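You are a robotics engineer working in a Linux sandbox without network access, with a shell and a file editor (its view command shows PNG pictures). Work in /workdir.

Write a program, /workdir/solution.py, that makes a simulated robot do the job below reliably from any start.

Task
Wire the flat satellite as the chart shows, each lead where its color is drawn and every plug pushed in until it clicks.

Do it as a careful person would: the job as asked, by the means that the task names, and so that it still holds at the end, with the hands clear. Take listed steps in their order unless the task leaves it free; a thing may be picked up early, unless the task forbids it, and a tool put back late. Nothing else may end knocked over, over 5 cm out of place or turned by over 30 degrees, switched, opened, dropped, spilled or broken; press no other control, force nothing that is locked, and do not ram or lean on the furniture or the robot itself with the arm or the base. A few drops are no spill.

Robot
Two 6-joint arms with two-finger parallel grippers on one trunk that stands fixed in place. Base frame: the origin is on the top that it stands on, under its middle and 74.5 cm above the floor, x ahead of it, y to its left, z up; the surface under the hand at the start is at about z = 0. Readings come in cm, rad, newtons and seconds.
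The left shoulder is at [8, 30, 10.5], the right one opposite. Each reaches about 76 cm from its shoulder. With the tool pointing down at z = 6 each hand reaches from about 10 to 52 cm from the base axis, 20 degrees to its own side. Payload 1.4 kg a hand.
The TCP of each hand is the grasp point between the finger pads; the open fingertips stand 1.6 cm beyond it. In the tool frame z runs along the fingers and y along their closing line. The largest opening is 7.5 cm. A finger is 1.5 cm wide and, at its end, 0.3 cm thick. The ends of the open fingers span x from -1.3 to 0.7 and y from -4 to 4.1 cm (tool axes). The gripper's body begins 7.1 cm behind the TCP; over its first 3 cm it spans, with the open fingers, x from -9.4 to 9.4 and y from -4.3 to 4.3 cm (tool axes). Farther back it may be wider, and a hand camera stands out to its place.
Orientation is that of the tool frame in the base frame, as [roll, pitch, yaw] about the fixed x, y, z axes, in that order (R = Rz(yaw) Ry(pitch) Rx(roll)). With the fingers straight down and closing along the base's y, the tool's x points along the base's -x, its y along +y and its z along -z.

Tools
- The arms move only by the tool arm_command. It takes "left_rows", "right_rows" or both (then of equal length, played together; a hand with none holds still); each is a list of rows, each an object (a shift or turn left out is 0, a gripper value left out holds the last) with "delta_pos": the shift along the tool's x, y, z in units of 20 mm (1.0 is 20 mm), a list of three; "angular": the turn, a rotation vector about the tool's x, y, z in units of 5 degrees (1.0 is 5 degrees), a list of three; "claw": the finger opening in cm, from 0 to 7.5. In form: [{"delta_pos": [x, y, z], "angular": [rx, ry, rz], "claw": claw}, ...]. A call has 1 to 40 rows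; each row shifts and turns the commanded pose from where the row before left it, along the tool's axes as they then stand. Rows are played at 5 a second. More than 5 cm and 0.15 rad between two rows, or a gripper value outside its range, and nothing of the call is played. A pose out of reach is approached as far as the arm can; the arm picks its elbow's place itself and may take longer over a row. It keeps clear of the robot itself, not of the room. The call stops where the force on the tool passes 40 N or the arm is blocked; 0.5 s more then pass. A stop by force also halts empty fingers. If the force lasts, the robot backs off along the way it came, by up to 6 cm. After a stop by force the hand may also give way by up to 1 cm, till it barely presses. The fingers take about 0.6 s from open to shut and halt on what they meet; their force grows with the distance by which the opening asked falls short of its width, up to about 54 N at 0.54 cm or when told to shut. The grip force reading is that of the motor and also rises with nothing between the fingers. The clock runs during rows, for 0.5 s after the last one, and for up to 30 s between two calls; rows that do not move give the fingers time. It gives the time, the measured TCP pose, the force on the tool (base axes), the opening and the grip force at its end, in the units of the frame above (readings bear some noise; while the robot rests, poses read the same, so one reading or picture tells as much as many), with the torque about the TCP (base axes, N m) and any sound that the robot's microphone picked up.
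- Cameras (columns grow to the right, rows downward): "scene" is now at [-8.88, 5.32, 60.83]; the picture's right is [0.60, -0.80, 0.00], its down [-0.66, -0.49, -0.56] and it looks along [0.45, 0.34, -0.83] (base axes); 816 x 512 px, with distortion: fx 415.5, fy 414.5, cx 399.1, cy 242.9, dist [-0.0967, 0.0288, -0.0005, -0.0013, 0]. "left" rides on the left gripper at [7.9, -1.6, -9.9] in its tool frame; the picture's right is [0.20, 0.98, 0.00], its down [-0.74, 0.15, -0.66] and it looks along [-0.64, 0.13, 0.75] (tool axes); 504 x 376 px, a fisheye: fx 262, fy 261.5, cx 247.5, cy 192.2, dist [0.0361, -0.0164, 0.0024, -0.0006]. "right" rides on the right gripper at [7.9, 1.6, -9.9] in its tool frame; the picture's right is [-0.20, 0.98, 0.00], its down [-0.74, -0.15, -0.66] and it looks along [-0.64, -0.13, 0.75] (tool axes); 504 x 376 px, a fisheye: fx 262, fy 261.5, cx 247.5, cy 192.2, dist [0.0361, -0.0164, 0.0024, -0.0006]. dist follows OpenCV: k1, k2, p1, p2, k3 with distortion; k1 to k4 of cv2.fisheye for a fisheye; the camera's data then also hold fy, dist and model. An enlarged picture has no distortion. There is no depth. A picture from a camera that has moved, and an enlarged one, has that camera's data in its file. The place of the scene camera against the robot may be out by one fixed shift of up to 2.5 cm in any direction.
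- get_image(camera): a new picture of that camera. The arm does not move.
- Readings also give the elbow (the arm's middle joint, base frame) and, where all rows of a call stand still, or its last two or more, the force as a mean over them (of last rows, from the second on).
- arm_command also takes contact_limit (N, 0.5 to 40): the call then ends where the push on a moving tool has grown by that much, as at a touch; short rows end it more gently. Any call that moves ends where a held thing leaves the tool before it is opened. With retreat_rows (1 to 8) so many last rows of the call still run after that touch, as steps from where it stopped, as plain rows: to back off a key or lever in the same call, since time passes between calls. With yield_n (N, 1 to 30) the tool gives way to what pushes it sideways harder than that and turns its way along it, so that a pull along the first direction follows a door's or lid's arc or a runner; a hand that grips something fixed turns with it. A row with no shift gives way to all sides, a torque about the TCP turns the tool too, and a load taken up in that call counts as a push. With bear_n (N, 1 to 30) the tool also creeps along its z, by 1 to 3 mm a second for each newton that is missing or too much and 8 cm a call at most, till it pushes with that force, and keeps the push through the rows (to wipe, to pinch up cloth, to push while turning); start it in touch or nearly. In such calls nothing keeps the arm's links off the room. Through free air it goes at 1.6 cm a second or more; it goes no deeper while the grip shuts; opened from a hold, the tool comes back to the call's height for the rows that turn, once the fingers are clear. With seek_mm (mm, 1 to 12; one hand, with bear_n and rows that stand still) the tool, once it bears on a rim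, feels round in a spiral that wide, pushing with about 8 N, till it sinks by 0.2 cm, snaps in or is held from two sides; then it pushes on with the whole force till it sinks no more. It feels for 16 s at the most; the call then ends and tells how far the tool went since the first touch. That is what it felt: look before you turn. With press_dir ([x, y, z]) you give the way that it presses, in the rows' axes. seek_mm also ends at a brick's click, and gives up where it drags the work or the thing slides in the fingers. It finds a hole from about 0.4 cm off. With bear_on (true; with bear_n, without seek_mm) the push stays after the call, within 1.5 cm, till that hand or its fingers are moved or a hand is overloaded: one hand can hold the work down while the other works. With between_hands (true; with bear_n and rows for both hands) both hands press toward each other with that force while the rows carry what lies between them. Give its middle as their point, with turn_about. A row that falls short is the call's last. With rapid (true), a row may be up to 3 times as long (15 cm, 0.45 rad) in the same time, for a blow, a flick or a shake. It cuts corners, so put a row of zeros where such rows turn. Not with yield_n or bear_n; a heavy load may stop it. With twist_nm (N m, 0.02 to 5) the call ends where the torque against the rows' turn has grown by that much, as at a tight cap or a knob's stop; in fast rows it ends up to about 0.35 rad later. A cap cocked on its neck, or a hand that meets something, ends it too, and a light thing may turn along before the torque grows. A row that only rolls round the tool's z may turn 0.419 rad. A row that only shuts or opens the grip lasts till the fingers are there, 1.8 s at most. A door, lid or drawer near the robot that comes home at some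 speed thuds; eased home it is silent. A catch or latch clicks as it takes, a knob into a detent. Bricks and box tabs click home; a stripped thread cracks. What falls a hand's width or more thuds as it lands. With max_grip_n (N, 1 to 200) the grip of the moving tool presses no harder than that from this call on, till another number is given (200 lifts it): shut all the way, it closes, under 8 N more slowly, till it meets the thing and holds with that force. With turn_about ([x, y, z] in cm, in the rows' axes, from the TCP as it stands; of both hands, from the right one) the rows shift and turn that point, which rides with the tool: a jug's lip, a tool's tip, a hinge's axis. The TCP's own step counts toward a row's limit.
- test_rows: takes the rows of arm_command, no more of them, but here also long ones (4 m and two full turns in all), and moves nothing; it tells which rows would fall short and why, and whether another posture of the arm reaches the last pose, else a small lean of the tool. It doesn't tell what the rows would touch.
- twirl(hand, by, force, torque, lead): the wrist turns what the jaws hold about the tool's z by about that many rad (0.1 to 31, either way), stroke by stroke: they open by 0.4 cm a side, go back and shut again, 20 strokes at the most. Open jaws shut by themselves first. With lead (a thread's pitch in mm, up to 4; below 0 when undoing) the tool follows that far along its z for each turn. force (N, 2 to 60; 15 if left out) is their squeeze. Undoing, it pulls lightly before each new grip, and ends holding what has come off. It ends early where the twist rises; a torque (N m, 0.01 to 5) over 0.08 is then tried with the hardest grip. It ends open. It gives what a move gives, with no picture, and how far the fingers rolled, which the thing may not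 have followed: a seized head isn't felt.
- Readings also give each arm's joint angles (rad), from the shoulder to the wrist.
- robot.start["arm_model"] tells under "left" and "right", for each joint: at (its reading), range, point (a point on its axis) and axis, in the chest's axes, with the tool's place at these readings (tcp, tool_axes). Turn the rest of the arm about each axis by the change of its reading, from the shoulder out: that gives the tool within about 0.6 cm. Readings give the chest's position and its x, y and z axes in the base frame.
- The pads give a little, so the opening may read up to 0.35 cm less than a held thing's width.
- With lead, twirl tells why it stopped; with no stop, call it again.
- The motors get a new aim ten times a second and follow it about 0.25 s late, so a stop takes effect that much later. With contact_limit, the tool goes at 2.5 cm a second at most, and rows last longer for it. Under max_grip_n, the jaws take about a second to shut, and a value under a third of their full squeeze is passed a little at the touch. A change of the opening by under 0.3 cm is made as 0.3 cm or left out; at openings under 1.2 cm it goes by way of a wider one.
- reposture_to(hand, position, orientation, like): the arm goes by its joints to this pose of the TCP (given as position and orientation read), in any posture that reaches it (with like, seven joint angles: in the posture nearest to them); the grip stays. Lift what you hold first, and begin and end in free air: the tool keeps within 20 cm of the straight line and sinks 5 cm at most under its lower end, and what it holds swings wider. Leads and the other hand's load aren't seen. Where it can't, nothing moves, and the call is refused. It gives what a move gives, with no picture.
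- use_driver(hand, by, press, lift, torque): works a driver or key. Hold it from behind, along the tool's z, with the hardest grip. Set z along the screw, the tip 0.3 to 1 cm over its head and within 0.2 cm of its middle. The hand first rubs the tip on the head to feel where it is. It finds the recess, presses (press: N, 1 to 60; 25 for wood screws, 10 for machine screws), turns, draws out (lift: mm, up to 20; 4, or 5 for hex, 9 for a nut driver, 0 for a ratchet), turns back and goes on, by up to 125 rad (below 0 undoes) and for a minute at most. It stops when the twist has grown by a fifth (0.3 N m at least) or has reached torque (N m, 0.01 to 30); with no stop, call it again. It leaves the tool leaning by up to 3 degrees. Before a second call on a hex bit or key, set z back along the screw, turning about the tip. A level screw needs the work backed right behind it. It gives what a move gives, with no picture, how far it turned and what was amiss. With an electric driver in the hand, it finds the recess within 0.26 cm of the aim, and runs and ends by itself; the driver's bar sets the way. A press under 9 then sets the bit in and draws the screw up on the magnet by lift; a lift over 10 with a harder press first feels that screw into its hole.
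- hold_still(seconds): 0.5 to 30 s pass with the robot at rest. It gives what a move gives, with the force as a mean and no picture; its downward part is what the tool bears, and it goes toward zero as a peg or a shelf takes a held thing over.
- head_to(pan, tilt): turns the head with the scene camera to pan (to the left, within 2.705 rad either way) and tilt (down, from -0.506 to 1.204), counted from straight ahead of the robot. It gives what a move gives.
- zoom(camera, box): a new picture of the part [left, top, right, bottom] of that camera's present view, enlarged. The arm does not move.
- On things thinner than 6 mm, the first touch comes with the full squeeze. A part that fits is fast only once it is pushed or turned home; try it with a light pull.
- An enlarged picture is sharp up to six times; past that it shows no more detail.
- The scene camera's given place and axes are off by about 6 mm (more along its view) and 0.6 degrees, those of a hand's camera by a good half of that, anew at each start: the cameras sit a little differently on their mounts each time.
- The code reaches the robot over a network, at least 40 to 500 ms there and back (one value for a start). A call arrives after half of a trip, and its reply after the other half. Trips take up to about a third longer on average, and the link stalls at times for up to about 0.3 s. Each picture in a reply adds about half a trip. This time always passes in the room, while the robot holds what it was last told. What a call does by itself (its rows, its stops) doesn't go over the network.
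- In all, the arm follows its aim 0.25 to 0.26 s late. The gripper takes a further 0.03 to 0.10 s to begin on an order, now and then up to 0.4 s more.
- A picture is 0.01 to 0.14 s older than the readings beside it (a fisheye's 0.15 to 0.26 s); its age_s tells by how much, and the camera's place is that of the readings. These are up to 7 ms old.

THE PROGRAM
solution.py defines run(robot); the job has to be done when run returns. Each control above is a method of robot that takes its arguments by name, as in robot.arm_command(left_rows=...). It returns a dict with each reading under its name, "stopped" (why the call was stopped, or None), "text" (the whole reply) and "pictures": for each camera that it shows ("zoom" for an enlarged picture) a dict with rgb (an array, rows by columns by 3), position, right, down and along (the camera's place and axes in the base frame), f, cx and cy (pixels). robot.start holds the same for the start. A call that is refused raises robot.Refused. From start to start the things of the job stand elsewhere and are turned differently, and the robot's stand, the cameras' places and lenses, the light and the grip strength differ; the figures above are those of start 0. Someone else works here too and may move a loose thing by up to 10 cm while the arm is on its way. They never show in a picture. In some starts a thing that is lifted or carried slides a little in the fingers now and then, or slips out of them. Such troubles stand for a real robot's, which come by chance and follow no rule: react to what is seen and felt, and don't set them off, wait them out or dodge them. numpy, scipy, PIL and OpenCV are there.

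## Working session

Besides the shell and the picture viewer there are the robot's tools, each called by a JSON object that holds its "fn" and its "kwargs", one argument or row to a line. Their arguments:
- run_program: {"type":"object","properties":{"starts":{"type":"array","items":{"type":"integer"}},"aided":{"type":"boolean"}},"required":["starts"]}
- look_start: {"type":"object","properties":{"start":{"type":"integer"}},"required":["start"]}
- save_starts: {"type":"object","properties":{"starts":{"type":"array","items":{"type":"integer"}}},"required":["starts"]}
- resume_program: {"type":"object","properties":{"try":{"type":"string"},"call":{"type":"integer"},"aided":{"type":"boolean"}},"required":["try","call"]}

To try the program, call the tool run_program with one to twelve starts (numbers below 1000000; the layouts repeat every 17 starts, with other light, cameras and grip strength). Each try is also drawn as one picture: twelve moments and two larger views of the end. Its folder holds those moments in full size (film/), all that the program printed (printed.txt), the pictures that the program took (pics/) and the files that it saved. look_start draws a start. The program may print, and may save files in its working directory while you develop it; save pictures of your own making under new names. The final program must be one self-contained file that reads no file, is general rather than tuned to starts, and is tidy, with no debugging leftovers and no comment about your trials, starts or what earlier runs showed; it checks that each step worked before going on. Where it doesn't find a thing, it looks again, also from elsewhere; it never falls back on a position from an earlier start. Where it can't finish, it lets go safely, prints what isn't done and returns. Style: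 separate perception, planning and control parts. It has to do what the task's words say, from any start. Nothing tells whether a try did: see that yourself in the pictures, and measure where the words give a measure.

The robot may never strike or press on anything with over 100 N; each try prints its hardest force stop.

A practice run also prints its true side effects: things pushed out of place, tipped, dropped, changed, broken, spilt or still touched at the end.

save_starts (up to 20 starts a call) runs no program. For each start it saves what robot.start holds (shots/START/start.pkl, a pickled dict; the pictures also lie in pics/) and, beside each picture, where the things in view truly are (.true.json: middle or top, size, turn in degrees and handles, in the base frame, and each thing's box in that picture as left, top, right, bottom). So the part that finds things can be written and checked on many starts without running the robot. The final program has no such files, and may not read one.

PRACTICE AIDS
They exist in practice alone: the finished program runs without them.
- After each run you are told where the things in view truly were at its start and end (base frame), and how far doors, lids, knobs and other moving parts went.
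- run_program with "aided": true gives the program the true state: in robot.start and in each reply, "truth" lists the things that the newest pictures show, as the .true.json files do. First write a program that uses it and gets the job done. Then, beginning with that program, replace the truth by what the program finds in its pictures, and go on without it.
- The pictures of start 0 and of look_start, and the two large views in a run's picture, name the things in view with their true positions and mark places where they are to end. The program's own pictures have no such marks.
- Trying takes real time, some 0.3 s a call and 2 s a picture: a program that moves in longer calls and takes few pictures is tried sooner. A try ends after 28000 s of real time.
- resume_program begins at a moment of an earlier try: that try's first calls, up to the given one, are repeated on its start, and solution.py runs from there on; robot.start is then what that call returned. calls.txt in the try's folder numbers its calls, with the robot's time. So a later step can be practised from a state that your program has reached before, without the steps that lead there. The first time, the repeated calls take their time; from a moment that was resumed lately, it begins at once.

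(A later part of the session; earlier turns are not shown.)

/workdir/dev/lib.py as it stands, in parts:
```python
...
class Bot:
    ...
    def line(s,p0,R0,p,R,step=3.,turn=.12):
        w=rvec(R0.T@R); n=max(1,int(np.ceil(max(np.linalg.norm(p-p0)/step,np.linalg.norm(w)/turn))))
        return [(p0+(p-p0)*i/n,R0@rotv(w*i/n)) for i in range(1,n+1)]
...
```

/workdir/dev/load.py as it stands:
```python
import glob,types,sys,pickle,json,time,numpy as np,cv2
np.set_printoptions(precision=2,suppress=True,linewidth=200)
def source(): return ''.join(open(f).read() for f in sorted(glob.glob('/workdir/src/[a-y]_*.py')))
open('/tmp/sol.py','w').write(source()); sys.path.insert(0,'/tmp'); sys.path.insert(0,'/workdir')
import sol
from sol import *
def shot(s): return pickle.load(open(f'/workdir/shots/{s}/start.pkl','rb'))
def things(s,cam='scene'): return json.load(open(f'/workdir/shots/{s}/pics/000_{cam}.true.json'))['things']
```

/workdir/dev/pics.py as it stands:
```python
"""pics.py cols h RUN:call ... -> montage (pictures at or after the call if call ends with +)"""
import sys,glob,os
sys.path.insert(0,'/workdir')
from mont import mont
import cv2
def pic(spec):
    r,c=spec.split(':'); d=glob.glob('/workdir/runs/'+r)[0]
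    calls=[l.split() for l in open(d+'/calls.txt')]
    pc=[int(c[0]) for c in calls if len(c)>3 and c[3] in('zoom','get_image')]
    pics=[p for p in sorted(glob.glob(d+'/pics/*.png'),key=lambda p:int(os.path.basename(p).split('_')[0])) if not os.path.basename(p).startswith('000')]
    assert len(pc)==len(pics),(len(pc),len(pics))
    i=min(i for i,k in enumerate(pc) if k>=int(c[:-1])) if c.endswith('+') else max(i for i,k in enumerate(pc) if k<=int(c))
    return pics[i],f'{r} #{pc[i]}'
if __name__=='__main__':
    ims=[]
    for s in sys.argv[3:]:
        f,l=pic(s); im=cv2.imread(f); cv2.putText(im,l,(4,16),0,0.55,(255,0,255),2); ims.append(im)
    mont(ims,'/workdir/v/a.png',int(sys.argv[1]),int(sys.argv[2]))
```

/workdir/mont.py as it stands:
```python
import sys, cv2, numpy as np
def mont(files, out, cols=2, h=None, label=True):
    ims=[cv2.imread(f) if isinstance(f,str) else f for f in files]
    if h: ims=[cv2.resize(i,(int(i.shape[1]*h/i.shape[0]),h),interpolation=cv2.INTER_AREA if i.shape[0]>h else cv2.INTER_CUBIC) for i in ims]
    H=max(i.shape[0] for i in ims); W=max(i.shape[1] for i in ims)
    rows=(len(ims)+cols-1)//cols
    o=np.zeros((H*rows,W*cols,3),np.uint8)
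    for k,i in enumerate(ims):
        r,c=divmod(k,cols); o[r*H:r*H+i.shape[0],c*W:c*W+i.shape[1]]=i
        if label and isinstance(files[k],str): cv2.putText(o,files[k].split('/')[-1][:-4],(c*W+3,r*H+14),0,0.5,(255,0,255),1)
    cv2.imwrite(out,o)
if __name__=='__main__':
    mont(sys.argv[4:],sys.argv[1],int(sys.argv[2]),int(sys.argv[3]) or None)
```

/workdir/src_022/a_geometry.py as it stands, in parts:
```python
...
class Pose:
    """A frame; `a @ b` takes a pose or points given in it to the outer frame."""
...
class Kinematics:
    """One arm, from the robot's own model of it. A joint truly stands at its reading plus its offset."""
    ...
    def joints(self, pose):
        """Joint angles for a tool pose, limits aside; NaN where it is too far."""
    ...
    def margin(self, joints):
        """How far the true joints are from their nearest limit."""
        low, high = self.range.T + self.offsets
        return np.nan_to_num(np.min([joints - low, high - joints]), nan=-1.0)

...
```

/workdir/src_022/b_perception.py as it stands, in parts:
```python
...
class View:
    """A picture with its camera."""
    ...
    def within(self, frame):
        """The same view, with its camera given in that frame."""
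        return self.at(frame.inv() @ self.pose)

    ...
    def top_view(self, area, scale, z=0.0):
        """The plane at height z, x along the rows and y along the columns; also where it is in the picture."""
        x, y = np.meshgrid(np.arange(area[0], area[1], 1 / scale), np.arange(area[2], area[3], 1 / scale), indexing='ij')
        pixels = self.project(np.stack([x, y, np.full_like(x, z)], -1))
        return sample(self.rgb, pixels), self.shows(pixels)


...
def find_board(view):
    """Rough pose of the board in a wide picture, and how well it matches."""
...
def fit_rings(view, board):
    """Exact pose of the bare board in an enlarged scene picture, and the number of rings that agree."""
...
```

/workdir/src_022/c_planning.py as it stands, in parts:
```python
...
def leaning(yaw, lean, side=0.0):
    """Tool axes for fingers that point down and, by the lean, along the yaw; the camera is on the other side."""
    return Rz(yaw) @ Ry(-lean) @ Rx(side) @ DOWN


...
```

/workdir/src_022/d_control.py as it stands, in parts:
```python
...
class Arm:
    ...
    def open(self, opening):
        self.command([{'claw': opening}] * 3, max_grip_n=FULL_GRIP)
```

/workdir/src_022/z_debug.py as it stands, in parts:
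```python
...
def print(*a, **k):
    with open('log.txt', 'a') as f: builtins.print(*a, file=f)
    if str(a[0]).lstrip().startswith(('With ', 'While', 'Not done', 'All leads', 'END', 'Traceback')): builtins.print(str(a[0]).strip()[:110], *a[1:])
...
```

View /workdir/v/a.png

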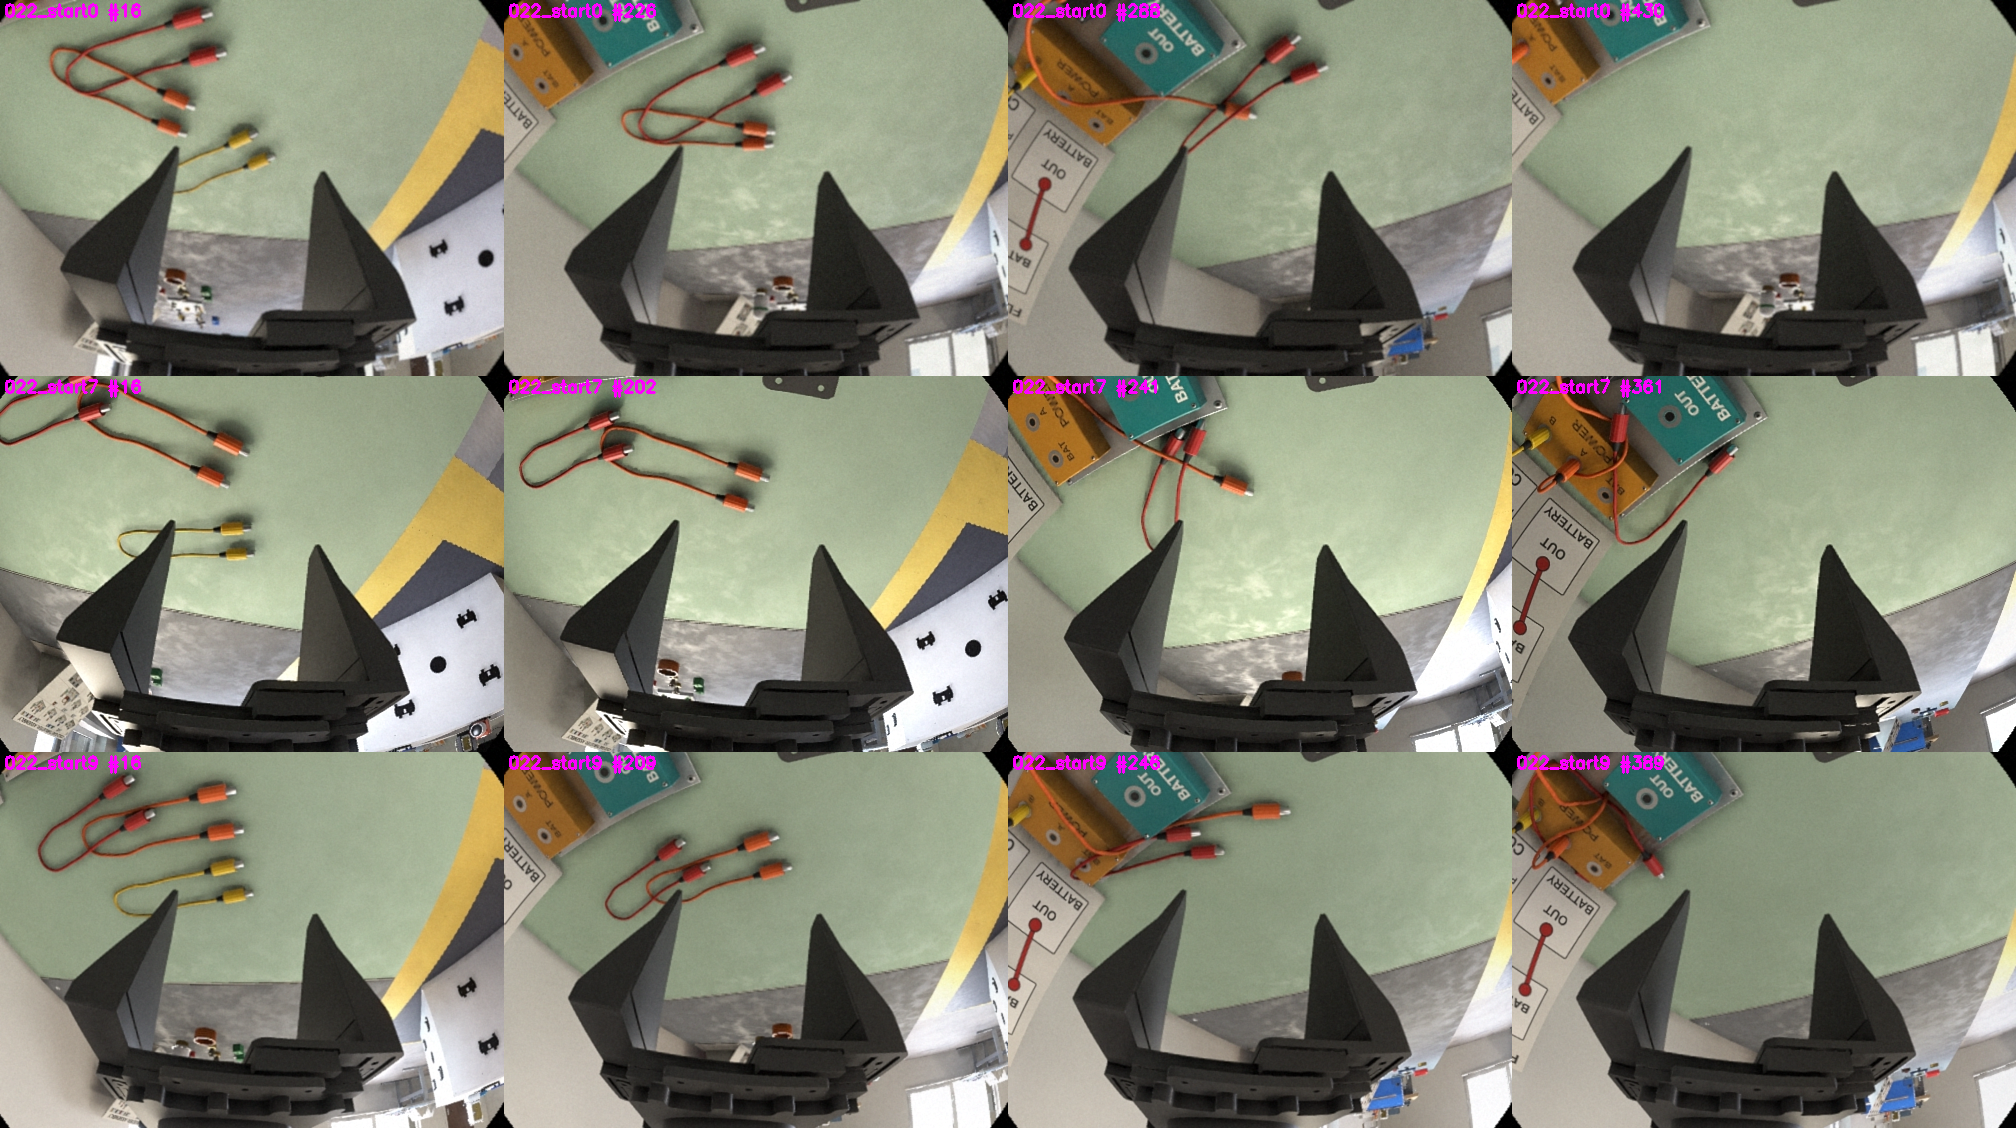

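```bash
cd /workdir && cat > dev/tip2.py <<'E'
import re,glob,sys
import numpy as np
def nums(s): return [float(x) for x in re.findall(r'-?\d+\.?\d*',s)]
for d in sorted(glob.glob('/workdir/runs/'+sys.argv[1])):
    L=open(d+'/log.txt').read().split('\n'); cur=None; out=[]
    for l in L:
        if ' grasp ' in l: style=l.split(' grasp ')[1].split(')')[0][5:]
        if ' refine ' in l: rise=re.search(r'rise (-?\d+)',l)[1]; tz=re.search(r'TRUE \[.*, (.*?)\]',l); tz=tz and tz[1]
        if ' down err' in l:
            m=re.search(r'down err \[(.*?)\] held \[(.*?)\] th (\S+) F \[(.*?)\]',l)
            e,h,F=nums(m[1]),nums(m[2]),nums(m[4])
            cur=dict(s=f"{d.split('start')[1]:>2} {l.split()[1]:>5} {style} rise {rise} tz {tz} ez {e[2]:+.1f} F {F[2]:3.0f} exp({h[0]:.1f},{h[2]:.1f},{m[3]})",h=[],r=''); out.append(cur)
        elif cur and ' wall ' in l: cur['h'].append('W'+'%g'%nums(l.split('wall')[1])[1])
        elif cur and ' yaw ' in l and 'held' not in l and 'sees' not in l and 'refine' not in l: cur['r']='OK'; cur=None
        elif cur and ' held [' in l:
            m=re.search(r'held \[(.*?)\] th (\S+)',l); h=nums(m[1]); cur['h'].append(f"({h[0]:.1f},{h[2]:.1f},{float(m[2]):.0f})")
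        elif cur and l.startswith('With'): cur['r']='FAIL '+l.split(':')[1][:30]; cur=None
        elif cur and ' lay ' in l: cur['r']='lay'; cur=None
    for c in out:
        if len(sys.argv)<3 or re.search(sys.argv[2],c['r']): print(c['s'],' '.join(c['h']),c['r'])
E
python3 dev/tip2.py '022_*' FAIL | cut -c1-200; echo; python3 dev/tip2.py '022_start[01]' OK | cut -c1-200;  python3 dev/tip2.py '022_start5' OK | cut -c1-200
```

```text
 0  #128 (True, -0.1, 0, 0, 0 rise 7 tz 0.8 ez +1.3 F  15 exp(1.4,2.1,93)  FAIL  the fingers missed the plug.
 0  #295 (True, -0.2, 0, 0, 0 rise -1 tz 1.0 ez +0.3 F  18 exp(0.9,1.4,77) W18.2 (1.1,1.8,86) FAIL  the plug does not turn uprigh
 1   #65 (True, -0.1, 0, -0.18, -0.55 rise -25 tz 1.3 ez +0.5 F   8 exp(1.1,1.8,61)  FAIL  the fingers missed the plug.
 1  #133 (True, -0.2, 0, -0.35, 0 rise 8 tz 0.8 ez +0.3 F   3 exp(0.8,1.5,87) W-17 (0.8,1.9,81) FAIL  the plug does not turn uprigh
 1  #367 (True, 0, 0, 0, 0.55 rise 1 tz 0.8 ez +0.9 F  16 exp(1.1,1.7,92) W-17 (1.3,1.6,91) FAIL  the plug does not turn uprigh
 1  #439 (True, -0.2, 0.17, 0, 0 rise 2 tz 0.8 ez +0.3 F  22 exp(0.9,1.4,80)  FAIL  the left arm stopped in row 1
10  #392 (True, -0.2, -0.17, 0.18, 0 rise -11 tz 1.2 ez +0.4 F   8 exp(1.0,1.2,88) W-17 (0.8,1.4,102) FAIL  the plug does not turn uprigh
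10  #495 (True, -0.1, 0.33, -0.18, 0 rise 1 tz 0.7 ez +0.5 F  16 exp(0.9,1.6,89) W18.2 (2.6,-0.2,107) FAIL  the plug is not plain to see 
11  #462 (True, -0.2, 0.17, -0.18, 0 rise -9 tz 1.1 ez +0.3 F  14 exp(1.1,1.3,79) W18.2 (1.7,1.1,96) FAIL  the plug does not turn uprigh
14  #257 (True, -0.2, 0, -0.35, -0.55 rise 0 tz 0.9 ez +0.2 F  11 exp(0.8,1.9,79) W-17 (1.2,1.6,81) (1.1,1.1,104) FAIL  the plug does not turn uprigh
14  #371 (True, -0.2, -0.17, 0, 0.55 rise -15 tz 1.1 ez +1.0 F  16 exp(0.9,2.1,81) W-17 (1.0,2.3,81) FAIL  the plug does not turn uprigh
 4   #72 (True, 0, 0, 0, 0 rise -15 tz 1.2 ez +0.1 F  13 exp(0.6,1.2,74) W18.2 (0.4,1.3,76) FAIL  the left arm stopped in row 4
 4  #180 (True, -0.2, 0, 0, 0 rise 4 tz 0.7 ez +0.8 F  13 exp(0.2,1.6,81) W-17 (0.8,1.9,87) FAIL  the plug does not turn uprigh
 4  #474 (True, -0.2, 0, 0, 0 rise 7 tz 0.7 ez +0.8 F  13 exp(1.2,1.8,86)  FAIL  the fingers missed the plug.
 5   #64 (True, -0.1, 0.33, 0, 0 rise -30 tz 1.5 ez +0.3 F   7 exp(0.9,1.6,54) W18.2 (1.9,1.3,95) FAIL  the plug does not turn uprigh
 5  #129 (True, 0.15, 0, -0.35, 0 rise 4 tz 0.8 ez +0.6 F   5 exp(1.1,1.5,103) W-17 (1.0,1.7,92) FAIL  the plug does not turn uprigh
 5  #295 (True, -0.1, 0.33, 0, -0.55 rise -17 tz 1.2 ez +0.1 F   6 exp(1.1,1.3,67) W18.2 (0.7,1.8,85) FAIL  the plug does not turn uprigh
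 5  #320 (True, 0, 0, 0, -0.55 rise 4 tz 0.7 ez +0.8 F  15 exp(1.0,1.6,95) W18.2 (0.9,1.4,99) FAIL  the plug does not turn uprigh
 5  #344 (True, -0.2, 0.17, 0, 0 rise 14 tz 0.9 ez +0.4 F  13 exp(1.1,1.3,94) W18.2 (0.8,1.9,89) FAIL  the plug does not turn uprigh
 5  #366 (True, -0.5, -0.33, 0.35, 0 rise 15 tz 0.9 ez +0.4 F  13 exp(1.1,1.3,94) W-15.3 (1.3,1.9,102) FAIL  the plug does not turn uprigh
 5  #507 (True, -0.2, 0, 0, 0 rise 1 tz 0.8 ez +0.3 F  23 exp(0.9,1.4,79)  FAIL  the left arm stopped in row 1
 9  #252 (True, 0, 0, 0, 0 rise 3 tz 0.8 ez +0.2 F  12 exp(0.8,1.0,92) W-17 (0.9,1.0,93) FAIL  the left arm stopped in row 2
 9  #412 (True, 0, 0, 0, 0 rise -4 tz 0.9 ez +0.6 F  18 exp(0.9,1.4,87) W18.2 (1.2,1.3,98) FAIL  the plug does not turn uprigh

 0   #22 (True, -0.2, 0, 0, 0 rise 6 tz 0.8 ez +0.2 F   4 exp(1.0,1.2,85) W18.2 (1.1,1.1,88) (0.2,1.9,23) OK
 0   #73 (True, -0.2, 0, -0.18, 0 rise -22 tz 1.4 ez -0.4 F   4 exp(0.8,0.7,76) W18.2 (0.9,0.9,81) (0.2,1.4,38) (-0.1,1.5,22) OK
 0  #142 (True, -0.1, 0, 0, 0 rise 3 tz 0.8 ez +0.4 F   6 exp(0.9,1.3,88) W-17 (1.0,1.1,88) (0.3,1.9,32) OK
 0  #182 (True, -0.2, 0, 0, 0 rise -6 tz 1.1 ez +0.2 F   1 exp(0.8,1.3,72) W-17 (0.8,1.2,69) (0.5,1.5,35) (0.4,1.5,30) OK
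 0  #232 (True, -0.2, 0, 0, 0 rise 5 tz 0.8 ez +0.2 F   9 exp(0.8,1.2,83) W18.2 (1.0,1.3,85) (0.3,1.9,20) OK
 0  #314 (True, -0.2, 0, 0, 0 rise 9 tz 0.8 ez -0.1 F   6 exp(0.9,0.9,88) W-17 (0.9,1.1,84) (0.4,1.6,24) OK
 0  #356 (True, -0.2, 0, 0, 0 rise -1 tz 0.8 ez +0.5 F  11 exp(0.8,1.5,77) W-17 (1.1,1.5,77) (0.4,2.0,17) OK
 0  #394 (True, -0.2, 0, 0, 0 rise 5 tz 0.8 ez +0.3 F   7 exp(1.0,1.4,84) W-17 (1.1,1.4,80) (0.3,1.9,14) OK
 1   #25 (True, -0.2, 0, 0, 0 rise 5 tz 0.8 ez +0.2 F   7 exp(1.0,1.2,84) W18.2 (0.9,1.3,84) (0.1,2.0,19) OK
 1   #78 (True, -0.2, 0.33, 0, 0 rise -1 tz 0.9 ez +0.5 F  13 exp(0.9,1.6,79) W18.2 (1.2,1.3,84) (0.4,2.1,35) (0.1,2.2,22) OK
 1  #153 (True, -0.2, 0, 0, 0 rise 1 tz 0.7 ez +0.3 F  12 exp(1.0,1.5,80) W-15.3 (1.0,1.4,82) (0.3,1.9,18) OK
 1  #196 (True, -0.2, 0, 0, 0 rise -8 tz 1.0 ez +0.6 F  11 exp(0.7,1.6,76) W-15.3 (0.6,1.6,65) (0.2,1.9,25) OK
 1  #234 (True, -0.2, 0, 0, 0 rise 2 tz 0.8 ez +0.3 F   7 exp(1.0,1.4,81) W18.2 (1.1,1.5,84) (0.4,2.0,21) OK
 1  #273 (True, 0, 0, 0, 0 rise -5 tz 0.9 ez +0.0 F   5 exp(0.9,0.9,86) W18.2 (1.0,0.9,88) (0.3,1.7,33) (0.1,1.8,20) OK
 1  #325 (True, -0.1, 0, 0, 0 rise 1 tz 0.8 ez +0.4 F   9 exp(0.9,1.4,86) W-17 (1.3,1.1,89) (0.7,1.8,28) OK
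 1  #387 (True, -0.2, 0, 0, 0 rise -22 tz 1.2 ez +0.0 F   1 exp(0.9,1.4,57) W-17 (1.0,1.6,64) (0.6,2.0,25) OK
 1  #450 (True, -0.1, 0, 0.18, 0 rise 6 tz 0.8 ez +0.1 F   9 exp(1.1,1.2,91) W18.2 (1.1,1.4,91) (0.2,2.1,21) OK
 1  #558 (True, -0.2, 0.17, -0.18, 0 rise -7 tz 1.0 ez +0.4 F  15 exp(1.1,1.5,74) W18.2 (1.2,1.3,71) (0.6,1.9,25) OK
 5   #24 (True, -0.1, 0, 0, 0 rise 5 tz 0.8 ez +0.2 F   2 exp(0.9,1.1,90) W18.2 (0.8,1.1,90) (-0.1,1.9,19) OK
 5   #85 (True, -0.2, 0, 0, 0 rise 5 tz 0.8 ez +0.2 F   4 exp(1.0,1.2,85) W18.2 (1.1,1.4,85) (0.0,2.3,30) OK
 5  #148 (True, -0.2, 0, 0, 0 rise 1 tz 0.8 ez +0.3 F   6 exp(1.1,1.4,80) W-15.3 (1.2,1.4,83) (0.5,2.1,18) OK
 5  #209 (True, -0.2, 0, 0, 0 rise -14 tz 1.1 ez +0.2 F   2 exp(0.9,1.4,65) W-15.3 (1.1,1.4,65) (0.5,1.7,19) OK
 5  #253 (True, -0.2, 0, 0, 0 rise 7 tz 0.8 ez +0.1 F   7 exp(0.9,1.0,87) W18.2 (0.8,1.3,85) (0.1,2.0,15) OK
 5  #385 (True, -0.2, 0, 0, 0 rise 7 tz 0.8 ez +0.1 F   8 exp(1.0,1.1,86) W18.2 (0.9,1.4,85) (0.2,1.9,20) OK
 5  #427 (True, -0.2, 0, 0, 0 rise 1 tz 0.8 ez +0.4 F   7 exp(0.9,1.5,80) W-17 (1.0,1.4,82) (0.3,2.1,22) OK
 5  #466 (True, -0.2, 0, 0, 0 rise 1 tz 0.8 ez +0.4 F   5 exp(1.0,1.5,80) W-17 (1.2,1.5,77) (0.6,2.1,25) OK
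 5  #524 (True, 0.15, 0, 0, 0 rise 2 tz 0.8 ez +0.3 F  13 exp(0.7,1.1,100) W18.2 (0.9,1.0,101) (0.1,2.0,22) OK
 5  #561 (True, 0.15, 0, 0, 0 rise 1 tz 0.8 ez +0.3 F  11 exp(0.9,1.1,100) W18.2 (1.0,1.0,101) (0.3,2.1,30) OK
```

```bash
cd /workdir && python3 dev/pics.py 4 330 022_start0:128 022_start4:180 022_start4:474 022_start1:367 022_start14:371 022_start5:320 022_start9:412 022_start1:439; grep -B3 -A1 "#128 down" runs/022_start0/log.txt | cut -c1-220;  grep -B3 -A1 "#180 down" runs/022_start4/log.txt | cut -c1-220; grep -B3 -A1 "#474 down" runs/022_start4/log.txt | cut -c1-220; sed -n '121,131p' runs/022_start0/calls.txt | cut -c1-200
```

```text
222s #121 sight 0
222s #121 hand sees blue [ 25.77 -17.26   1.01] yaw -174 s0.63 TRUE [24.9, -17.0, 0.8] yaw -173 tilt 90; [ 25.13 -13.02   1.27] yaw -174 s0.56 TRUE [24.5, -12.9, 0.8] yaw -173 tilt 90; 
224s #123 refine [ 24.89 -13.1    1.72] d [-0.25 -0.08  0.45] yaw -172 rise 7 [0.94 0.13 1.  ]  TRUE [24.5, -12.9, 0.8] yaw -173 tilt 90
233s #128 down err [ 0.71 -0.43  1.27] held [1.4  0.64 2.1 ] th 93 F [6.6, -3.9, 14.7]
With the blue lead: the fingers missed the plug.
278s #174 offsets [0.1  0.18 0.44 3.27 0.87 0.99] [17.04 19.62  3.6 ]
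278s #174 hand sees blue [15.88 -7.43  0.95] yaw -146 s0.50 TRUE [17.2, -7.4, 0.7] yaw 33 tilt 90; 
279s #176 refine [15.75 -7.48  1.09] d [-0.13 -0.06  0.14] yaw -146 rise 4 [1.   0.29 0.83]  TRUE [17.2, -7.4, 0.7] yaw 33 tilt 90
285s #180 down err [ 0.25 -1.17  0.78] held [0.18 1.2  1.64] th 81 F [2.4, 1.1, 13.4]
289s #182 wall (-3.0, -17.0, -1.5707963267948966)
712s #469 offsets [-0.22  0.17  0.48  3.21  0.81  0.98] [17.13 19.69  3.6 ]
712s #469 hand sees green [15.64 -2.76  0.74] yaw -133 s0.56 TRUE [16.8, -2.8, 0.8] yaw 43 tilt 87; [15.55 -0.54  0.74] yaw -165 s0.51 TRUE [16.8, -0.5, 0.7] yaw 13 tilt 90; 
714s #471 refine [15.23 -0.58  1.25] d [-0.32 -0.04  0.51] yaw -165 rise 7 [0.98 0.18 0.67]  TRUE [16.8, -0.5, 0.7] yaw 13 tilt 90
718s #474 down err [ 0.81 -1.1   0.84] held [1.18 1.41 1.77] th 86 F [4.3, 2.3, 12.6]
With the green lead: the fingers missed the plug.
121 221.8 s get_image
122 223.8 s arm_command
123 224.2 s zoom
124 226.1 s arm_command
125 227.5 s arm_command
126 229.0 s arm_command
127 231.1 s arm_command
128 233.0 s arm_command
129 235.0 s arm_command
130 236.6 s arm_command
131 238.5 s arm_command
```

View /workdir/v/a.png

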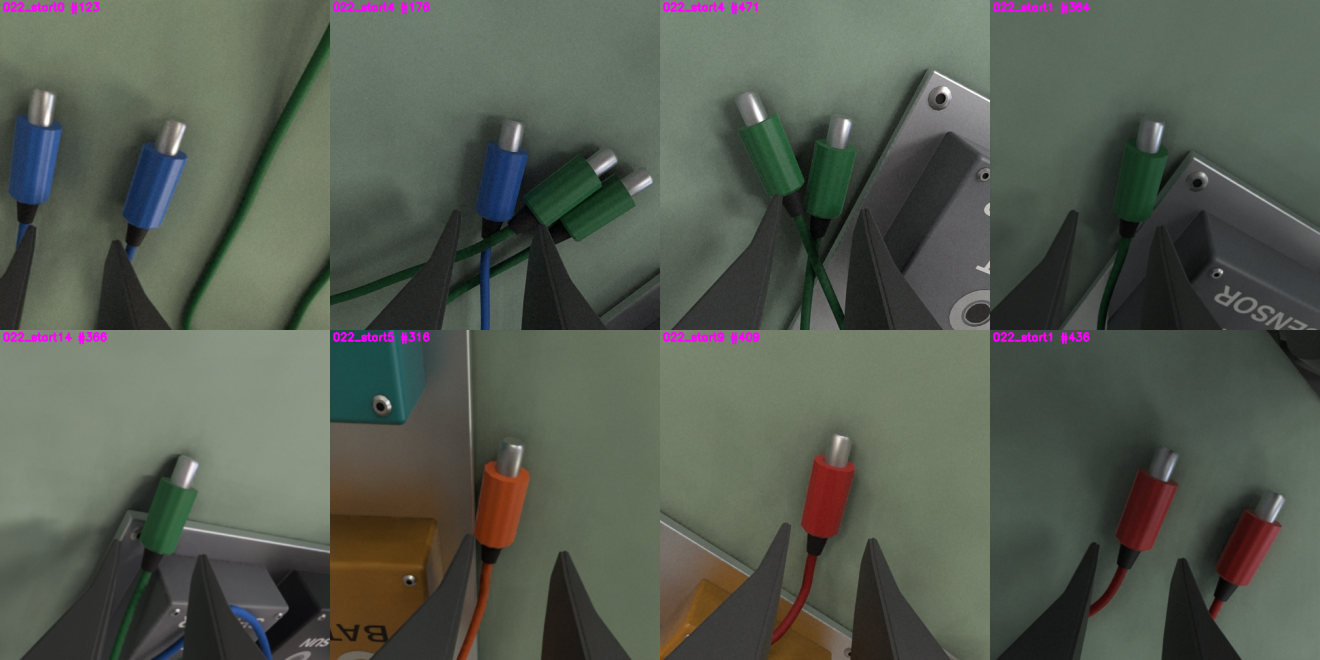

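```bash
cd /workdir/dev && cat > hues.py <<'E'
from load import *
import re,os
from pics import pic
res={}
for d in sorted(glob.glob('/workdir/runs/0[12]*_start*')):
    if not os.path.exists(d+'/log.txt'): continue
    r=os.path.basename(d); s=int(r.split('start')[1])
    for l in open(d+'/log.txt'):
        m=re.match(r'\d+s #(\d+) refine',l)
        g=re.search(r'========= (\w+)',l)
        if g: color=g[1]
        if m and len(res.get((s,color),[]))<3:
            try: f,_=pic(f'{r}:{m[1]}')
            except Exception as e: break
            im=cv2.imread(f)[...,::-1]; h,w=im.shape[:2]; c=im[h//2-12:h//2+12,w//2-12:w//2+12].reshape(-1,1,3).astype(np.float32)/255
            hsv=cv2.cvtColor(c,cv2.COLOR_RGB2HSV)[:,0]; hsv=hsv[hsv[:,1]>0.4]
            if len(hsv)>300: res.setdefault((s,color),[]).append((np.median((hsv[:,0]+60)%360-60),np.median(hsv[:,1])))
for s in sorted({k[0] for k in res}):
    print(s,' | '.join(c+' '+' '.join('%.1f/%.2f'%x for x in res.get((s,c),[])) for c in ('red','orange','yellow','green')))
E
python3 hues.py; cat ../shots/0/pics/000_scene.true.json | python3 -c "
import json,sys
for t in json.load(sys.stdin)['things']: print(t['name'],t.get('centre'),t.get('size'))" | grep -v -E "plug|lead" | head -20
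```

```text
0 red 3.4/0.82 | orange 17.3/0.82 17.7/0.80 17.0/0.82 | yellow 43.4/0.82 44.8/0.82 44.3/0.83 | green 129.2/0.50 129.4/0.51
1 red 1.0/0.73 1.1/0.71 1.5/0.68 | orange 16.8/0.80 17.2/0.81 | yellow 46.1/0.70 46.4/0.74 46.4/0.79 | green 138.3/0.59 140.5/0.51 139.4/0.46
2 red -3.3/0.57 -4.2/0.53 | orange 15.4/0.66 14.8/0.64 | yellow 47.1/0.78 45.3/0.66 46.3/0.62 | green 144.0/0.48 139.2/0.51 140.9/0.57
4 red 2.8/0.72 2.1/0.76 | orange 16.7/0.79 | yellow 46.2/0.81 46.5/0.78 46.1/0.82 | green 137.6/0.57 136.4/0.53 136.7/0.54
5 red 2.9/0.78 2.9/0.79 2.7/0.78 | orange 17.1/0.82 16.9/0.82 18.0/0.85 | yellow 44.6/0.81 45.0/0.79 43.6/0.79 | green 132.0/0.53 132.9/0.56
7 red 3.7/0.76 | orange 17.5/0.82 17.9/0.83 | yellow 43.8/0.81 45.7/0.81 43.8/0.83 | green 128.8/0.51 129.5/0.53
9 red 2.1/0.69 2.5/0.79 2.6/0.78 | orange 17.0/0.81 17.4/0.83 16.4/0.77 | yellow 44.7/0.82 44.8/0.83 44.8/0.82 | green 130.0/0.48
10 red 0.7/0.72 1.5/0.73 1.3/0.73 | orange 16.5/0.77 16.3/0.72 | yellow 46.9/0.77 46.3/0.74 46.7/0.78 | green 138.7/0.55 138.7/0.57 138.7/0.57
11 red 1.2/0.76 1.1/0.71 0.9/0.74 | orange 17.8/0.79 18.3/0.81 | yellow 48.4/0.79 48.7/0.78 39.1/0.86 | green 138.3/0.55 136.6/0.55
14 red 1.9/0.75 4.3/0.84 0.0/0.63 | orange 16.6/0.81 16.2/0.78 16.3/0.77 | yellow 44.7/0.80 45.4/0.79 43.0/0.81 | green 135.0/0.52 134.0/0.49 135.7/0.54
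wiring chart [50.8, 19.3, 13.3] [42.0, 19.3, 26.5]
```

```bash
cd /workdir/dev && cat >> load.py <<'E'
def getview(spec):
    from pics import pic
    f,_=pic(spec); j=json.load(open(f[:-4]+'.json')); j['rgb']=cv2.imread(f)[...,::-1]; return j
E
python3 - <<'E'
from load import *
print(open('/workdir/runs/022_start1/calls.txt').read()[:330])
j=getview('022_start1:5'); print({k:v for k,v in j.items() if k!='rgb'})
v=View(j); j0=getview('022_start1:4'); rough,m=find_board(View(j0)); b,n=fit_rings(v,rough); print(b.p,n)
top,_=v.within(b).top_view((-12,22,-24,26),18,-3.0)
im=top[::-1,::-1,::-1].copy()
for x in range(-10,22,2): cv2.line(im,(0,int((22-x)*18)),(14,int((22-x)*18)),(0,0,255),1); cv2.putText(im,str(x),(16,int((22-x)*18)+4),0,0.4,(0,0,255))
for y in range(-22,26,2): cv2.line(im,(int((26-y)*18),0),(int((26-y)*18),14),(0,0,255),1); cv2.putText(im,str(y),(int((26-y)*18)-8,26),0,0.4,(0,0,255))
cv2.imwrite('/workdir/v/a.png',im)
E
```

```text
1 2.2 s arm_command
2 6.0 s arm_command
3 7.2 s head_to
4 7.3 s get_image
5 8.3 s zoom
6 9.9 s head_to
7 10.0 s get_image
8 10.2 s zoom
9 14.9 s arm_command
10 15.0 s get_image
11 17.5 s arm_command
12 17.6 s get_image
13 20.3 s arm_command
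14 20.4 s get_image
15 24.8 s arm_command
16 24.9 s get_image
17 29.5 s arm_command
18 29
{'position': [-7.47, 3.33, 61.13], 'right': [0.364, -0.9314, 0.0], 'down': [-0.7512, -0.2936, -0.5913], 'along': [0.5507, 0.2152, -0.8065], 'f': 1441.3, 'cx': 375.8, 'cy': 375.1, 'age_s': 0.048}
[34.47 19.42  5.1 ] 10
```

View /workdir/v/a.png

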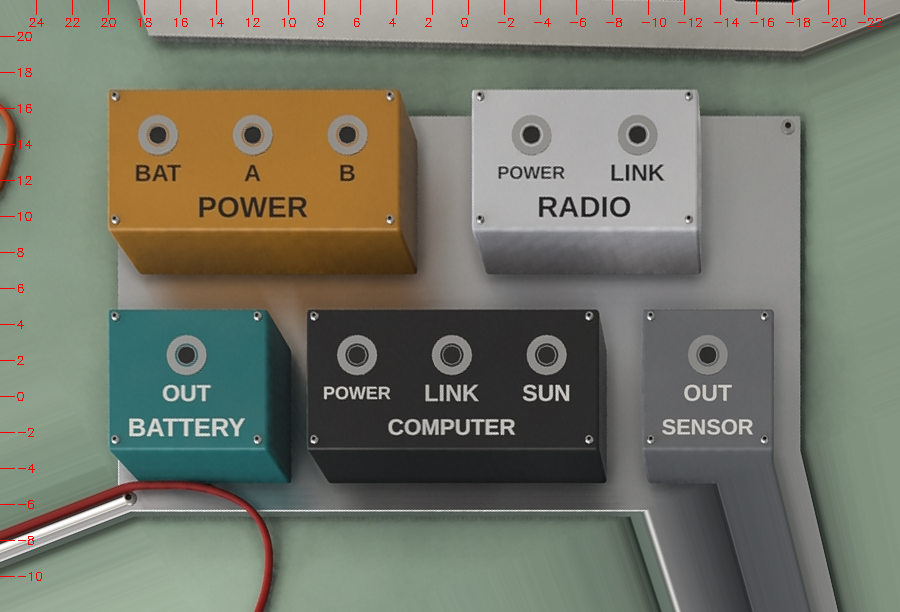

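```bash
cd /workdir/dev && python3 - <<'E'
from load import *
st=shot(0); kin=Kinematics(st['arm_model']['left'],np.array(st['chest position']))
print(np.degrees(kin.range).round(), kin.base, kin.lengths, kin.shoulder)
for z in (20,25,30,35,39,42):
    row=[]
    for r in range(12,62,4):
        for lean in np.arange(0,1.7,0.04):
            q=kin.joints(Pose([kin.base[0]+r,kin.base[1],z],leaning(0,lean)))
            if kin.margin(q)>0.08: row.append('%d:%3.0f'%(r,np.degrees(lean))); break
        else: row.append('%d:  -'%r)
    print(z,' '.join(row))
E
```

```text
[[-148.  173.]
 [ -88.  118.]
 [   2.  175.]
 [ -88.   88.]
 [   2.  178.]
 [-118.  118.]] [ 5.98 30.  ] [26.4  25.23  7.41] [ 2.   10.49]
20 12: 25 16: 18 20: 14 24: 11 28: 11 32: 14 36: 16 40: 18 44: 23 48: 28 52: 34 56: 44 60: 50
25 12: 39 16: 32 20: 25 24: 23 28: 23 32: 23 36: 25 40: 28 44: 30 48: 37 52: 44 56: 50 60: 57
30 12: 50 16: 44 20: 37 24: 34 28: 32 32: 32 36: 34 40: 37 44: 39 48: 46 52: 50 56: 57 60: 64
35 12: 57 16: 53 20: 48 24: 46 28: 44 32: 44 36: 44 40: 46 44: 50 48: 55 52: 60 56: 66 60: 73
39 12:  - 16: 60 20: 55 24: 53 28: 50 32: 50 36: 50 40: 53 44: 57 48: 62 52: 69 56: 73 60: 80
42 12:  - 16: 64 20: 62 24: 57 28: 57 32: 57 36: 57 40: 60 44: 64 48: 69 52: 73 56: 80 60: 85
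```

```bash
cd /workdir && grep -n -E "push|inspect|clicked" runs/022_start9/log.txt | sed -n '14,62p' | cut -c1-150; grep -E "inspect" runs/022_start9/log.txt | head -12; tail -c 1500 runs/022_start9/printed.txt | tail -3
```

```text
70:150s #86  push [-0.02  0.14 -0.77] F [-2.5, 1.1, 13.5] 12.0 
71:151s #87  push [-0.13  0.21 -1.22] F [2.0, -0.3, 16.8] 16.0 snap
72:The yellow plug clicked into RADIO POWER.
94:215s #122 before push  TRUE [34.9, 9.6, 6.2] yaw -174 tilt 0
95:216s #123  push [ 0.02  0.02 -0.04] F [0.0, -0.8, 1.4] 0.0 
96:219s #124  push [ 0.1   0.12 -0.26] F [-4.2, 3.3, 1.0] 2.0 
97:220s #125  push [ 0.06  0.13 -0.35] F [0.6, -0.4, 6.0] 5.0 
98:222s #126  push [ 0.01  0.09 -0.57] F [-1.5, 1.4, 7.6] 8.0 
99:224s #127  push [-0.02  0.1  -0.74] F [1.3, 0.0, 12.6] 12.0 
100:226s #128  push [-0.11  0.24 -1.22] F [0.5, 0.2, 15.5] 16.0 snap
101:The blue plug clicked into RADIO LINK.
134:306s #174 before push  TRUE [23.5, 19.6, 6.1] yaw -126 tilt 1
135:308s #175  push [-0.1  -0.03  0.  ] F [0.7, 0.6, 2.2] 0.0 
136:310s #176  push [-0.06  0.04 -0.12] F [-0.9, -0.9, 3.6] 2.0 
137:311s #177  push [-0.08  0.04 -0.23] F [2.0, -1.9, 6.1] 5.0 
138:313s #178  push [-0.09  0.08 -0.37] F [0.3, -1.1, 8.5] 8.0 
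148:329s #187 before push  TRUE [24.1, 19.5, 5.9] yaw -126 tilt 2
149:331s #188  push [ 0.12 -0.05  0.44] F [-0.5, -0.2, 9.8] 0.0 
150:332s #189  push [ 0.11 -0.05  0.43] F [-1.2, 0.8, 12.9] 2.0 
151:334s #190  push [0.13 0.03 0.4 ] F [-1.3, -0.6, 15.6] 5.0 
152:336s #191  push [0.1  0.01 0.33] F [-0.2, -0.1, 16.4] 8.0 
159:347s #198 before push  TRUE [23.4, 19.6, 6.2] yaw -126 tilt 1
160:348s #199  push [ 0.03 -0.01 -0.09] F [0.3, 0.2, 2.5] 0.0 
161:350s #200  push [ 0.02  0.01 -0.18] F [0.7, -0.9, 4.1] 2.0 
162:352s #201  push [ 0.03  0.1  -0.26] F [0.6, -0.9, 6.0] 5.0 
163:353s #202  push [-0.    0.06 -0.51] F [-0.7, 0.5, 7.8] 8.0 
164:355s #203  push [-0.03  0.15 -0.66] F [-0.5, -1.9, 13.5] 12.0 
165:357s #204  push [-0.17  0.18 -1.22] F [2.0, -0.7, 14.7] 16.0 snap
166:The blue plug clicked into COMPUTER LINK.
189:411s #235 before push  TRUE [23.3, 24.5, 6.3] yaw -163 tilt 1
190:412s #236  push [ 0.01  0.05 -0.09] F [2.0, -0.1, 2.3] 0.0 
191:414s #237  push [-0.01  0.02 -0.14] F [1.2, 0.5, 3.2] 2.0 
192:416s #238  push [-0.02  0.04 -0.28] F [0.2, 0.3, 5.6] 5.0 
193:417s #239  push [-0.02  0.09 -0.5 ] F [1.0, -0.5, 10.3] 8.0 
194:419s #240  push [-0.02  0.04 -0.62] F [3.1, -0.5, 14.5] 12.0 
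195:420s #241  push [-0.15  0.1  -1.21] F [0.4, -0.4, 13.0] 16.0 snap
196:The orange plug clicked into COMPUTER POWER.
237:518s #297 before push  TRUE [35.0, 29.9, 6.2] yaw -88 tilt 1
238:520s #298  push [ 0.02 -0.01  0.05] F [0.2, 1.3, 0.5] 0.0 
239:522s #299  push [ 0.02  0.02 -0.15] F [0.4, 0.7, 2.7] 2.0 
240:523s #300  push [-0.02  0.11 -0.29] F [0.2, -0.6, 4.9] 5.0 
241:525s #301  push [-0.03  0.06 -0.46] F [2.6, 0.2, 7.0] 8.0 
242:526s #302  push [-0.08  0.09 -0.67] F [2.7, 0.5, 12.0] 12.0 
243:528s #303  push [-0.23  0.08 -1.19] F [0.8, 0.9, 13.7] 16.0 snap
244:The orange plug clicked into POWER A.
267:585s #334 before push  TRUE [23.3, 6.1, 6.3] yaw -203 tilt 0
268:587s #335  push [-0.02 -0.02 -0.13] F [0.3, -0.6, 1.7] 0.0 
269:588s #336  push [ 0.14 -0.05 -0.24] F [1.4, -0.2, 2.4] 2.0 
270:590s #337  push [ 0.13 -0.01 -0.39] F [1.0, -0.9, 6.0] 5.0 
1107s #623 inspect POWER B ring 0.44 plug 0.49
1107s #623 inspect RADIO POWER ring 0.41 plug 0.49
1107s #623 inspect RADIO LINK ring 0.00 plug 0.27
1107s #623 inspect COMPUTER LINK ring 0.55 plug 0.45
1107s #623 inspect COMPUTER POWER ring 0.54 plug 0.41
1107s #623 inspect POWER A ring 0.43 plug 0.37
1107s #623 inspect SENSOR OUT ring 0.44 plug 0.44
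1107s #623 inspect COMPUTER SUN ring 0.46 plug 0.54
1107s #623 inspect BATTERY OUT ring 0.44 plug 0.39
1202s #666 inspect POWER B ring 0.45 plug 0.48
1202s #666 inspect RADIO POWER ring 0.42 plug 0.49
1202s #666 inspect RADIO LINK ring 0.00 plug 0.27
With the red lead: the red plug is not where it was seen.
Not done: still open: POWER BAT (red).
END seated 9 real 2660
```

```bash
cd /workdir && grep -h inspect runs/022_start{1,2,5,10,11,14,0,4,7}/log.txt | awk '{print $4,$5,$7,$9}' | sort | awk '{k=$1" "$2; a[k]=a[k]" "$3"/"$4} END {for(k in a) print k, a[k]}' | cut -c1-220; ls runs/022_start9/pics | tail -4; ls runs/022_start9/film
```

```text
SENSOR OUT  0.38/0.54 0.39/0.59 0.40/0.53 0.41/0.53 0.42/0.51 0.42/0.54 0.42/0.59 0.43/0.50 0.43/0.53 0.44/0.50 0.45/0.50 0.45/0.53 0.46/0.51 0.47/0.54
RADIO POWER  0.00/0.35 0.24/0.29 0.25/0.29 0.31/0.31 0.32/0.43 0.32/0.53 0.33/0.44 0.38/0.55 0.41/0.48 0.42/0.50 0.43/0.50 0.44/0.49 0.44/0.50 0.44/0.51
COMPUTER LINK  0.43/0.49 0.43/0.50 0.44/0.49 0.46/0.43 0.46/0.49 0.47/0.44 0.47/0.48 0.47/0.48 0.49/0.48 0.49/0.48 0.49/0.49 0.50/0.50 0.50/0.50 0.53/0.45
BATTERY OUT  0.43/0.54 0.44/0.49 0.46/0.51 0.47/0.52 0.48/0.50 0.48/0.59 0.49/0.51 0.50/0.55 0.50/0.59 0.51/0.55 0.51/0.60
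COMPUTER POWER  0.43/0.48 0.44/0.50 0.45/0.41 0.46/0.41 0.47/0.40 0.47/0.48 0.47/0.52 0.49/0.39 0.49/0.51 0.51/0.40 0.51/0.40 0.52/0.43 0.52/0.44 0.52/0.45
RADIO LINK  0.00/0.39 0.19/0.40 0.28/0.31 0.31/0.29 0.32/0.31 0.32/0.31 0.39/0.54 0.41/0.55 0.42/0.54 0.46/0.48 0.46/0.49 0.48/0.48 0.57/-0.24 0.63/0.27
POWER BAT  0.17/0.41 0.18/0.40 0.32/0.22 0.46/0.54 0.47/0.51 0.48/0.29 0.53/0.38 0.53/0.46 0.58/0.51
POWER A  0.30/0.43 0.41/0.34 0.41/0.47 0.43/0.22 0.43/0.44 0.43/0.44 0.44/0.43 0.46/0.43 0.46/0.47 0.47/0.42 0.47/0.44
POWER B  0.39/0.32 0.39/0.47 0.40/0.51 0.41/0.41 0.42/0.41 0.42/0.47 0.42/0.49 0.43/0.47 0.43/0.48 0.43/0.48 0.44/0.52 0.50/0.28 0.50/0.28 0.51/0.30
COMPUTER SUN  0.42/0.51 0.42/0.58 0.43/0.51 0.46/0.57 0.47/0.51 0.48/0.56 0.49/0.50 0.49/0.52 0.50/0.50 0.50/0.52 0.51/0.51 0.51/0.52 0.52/0.54 0.52/0.56
851_scene.json
851_scene.png
852_zoom.json
852_zoom.png
00_0s.png
01_90s.png
02_290s.png
03_622s.png
04_937s.png
05_1026s.png
06_1167s.png
07_1213s.png
08_1279s.png
09_1350s.png
10_1418s.png
11_1448s.png
```

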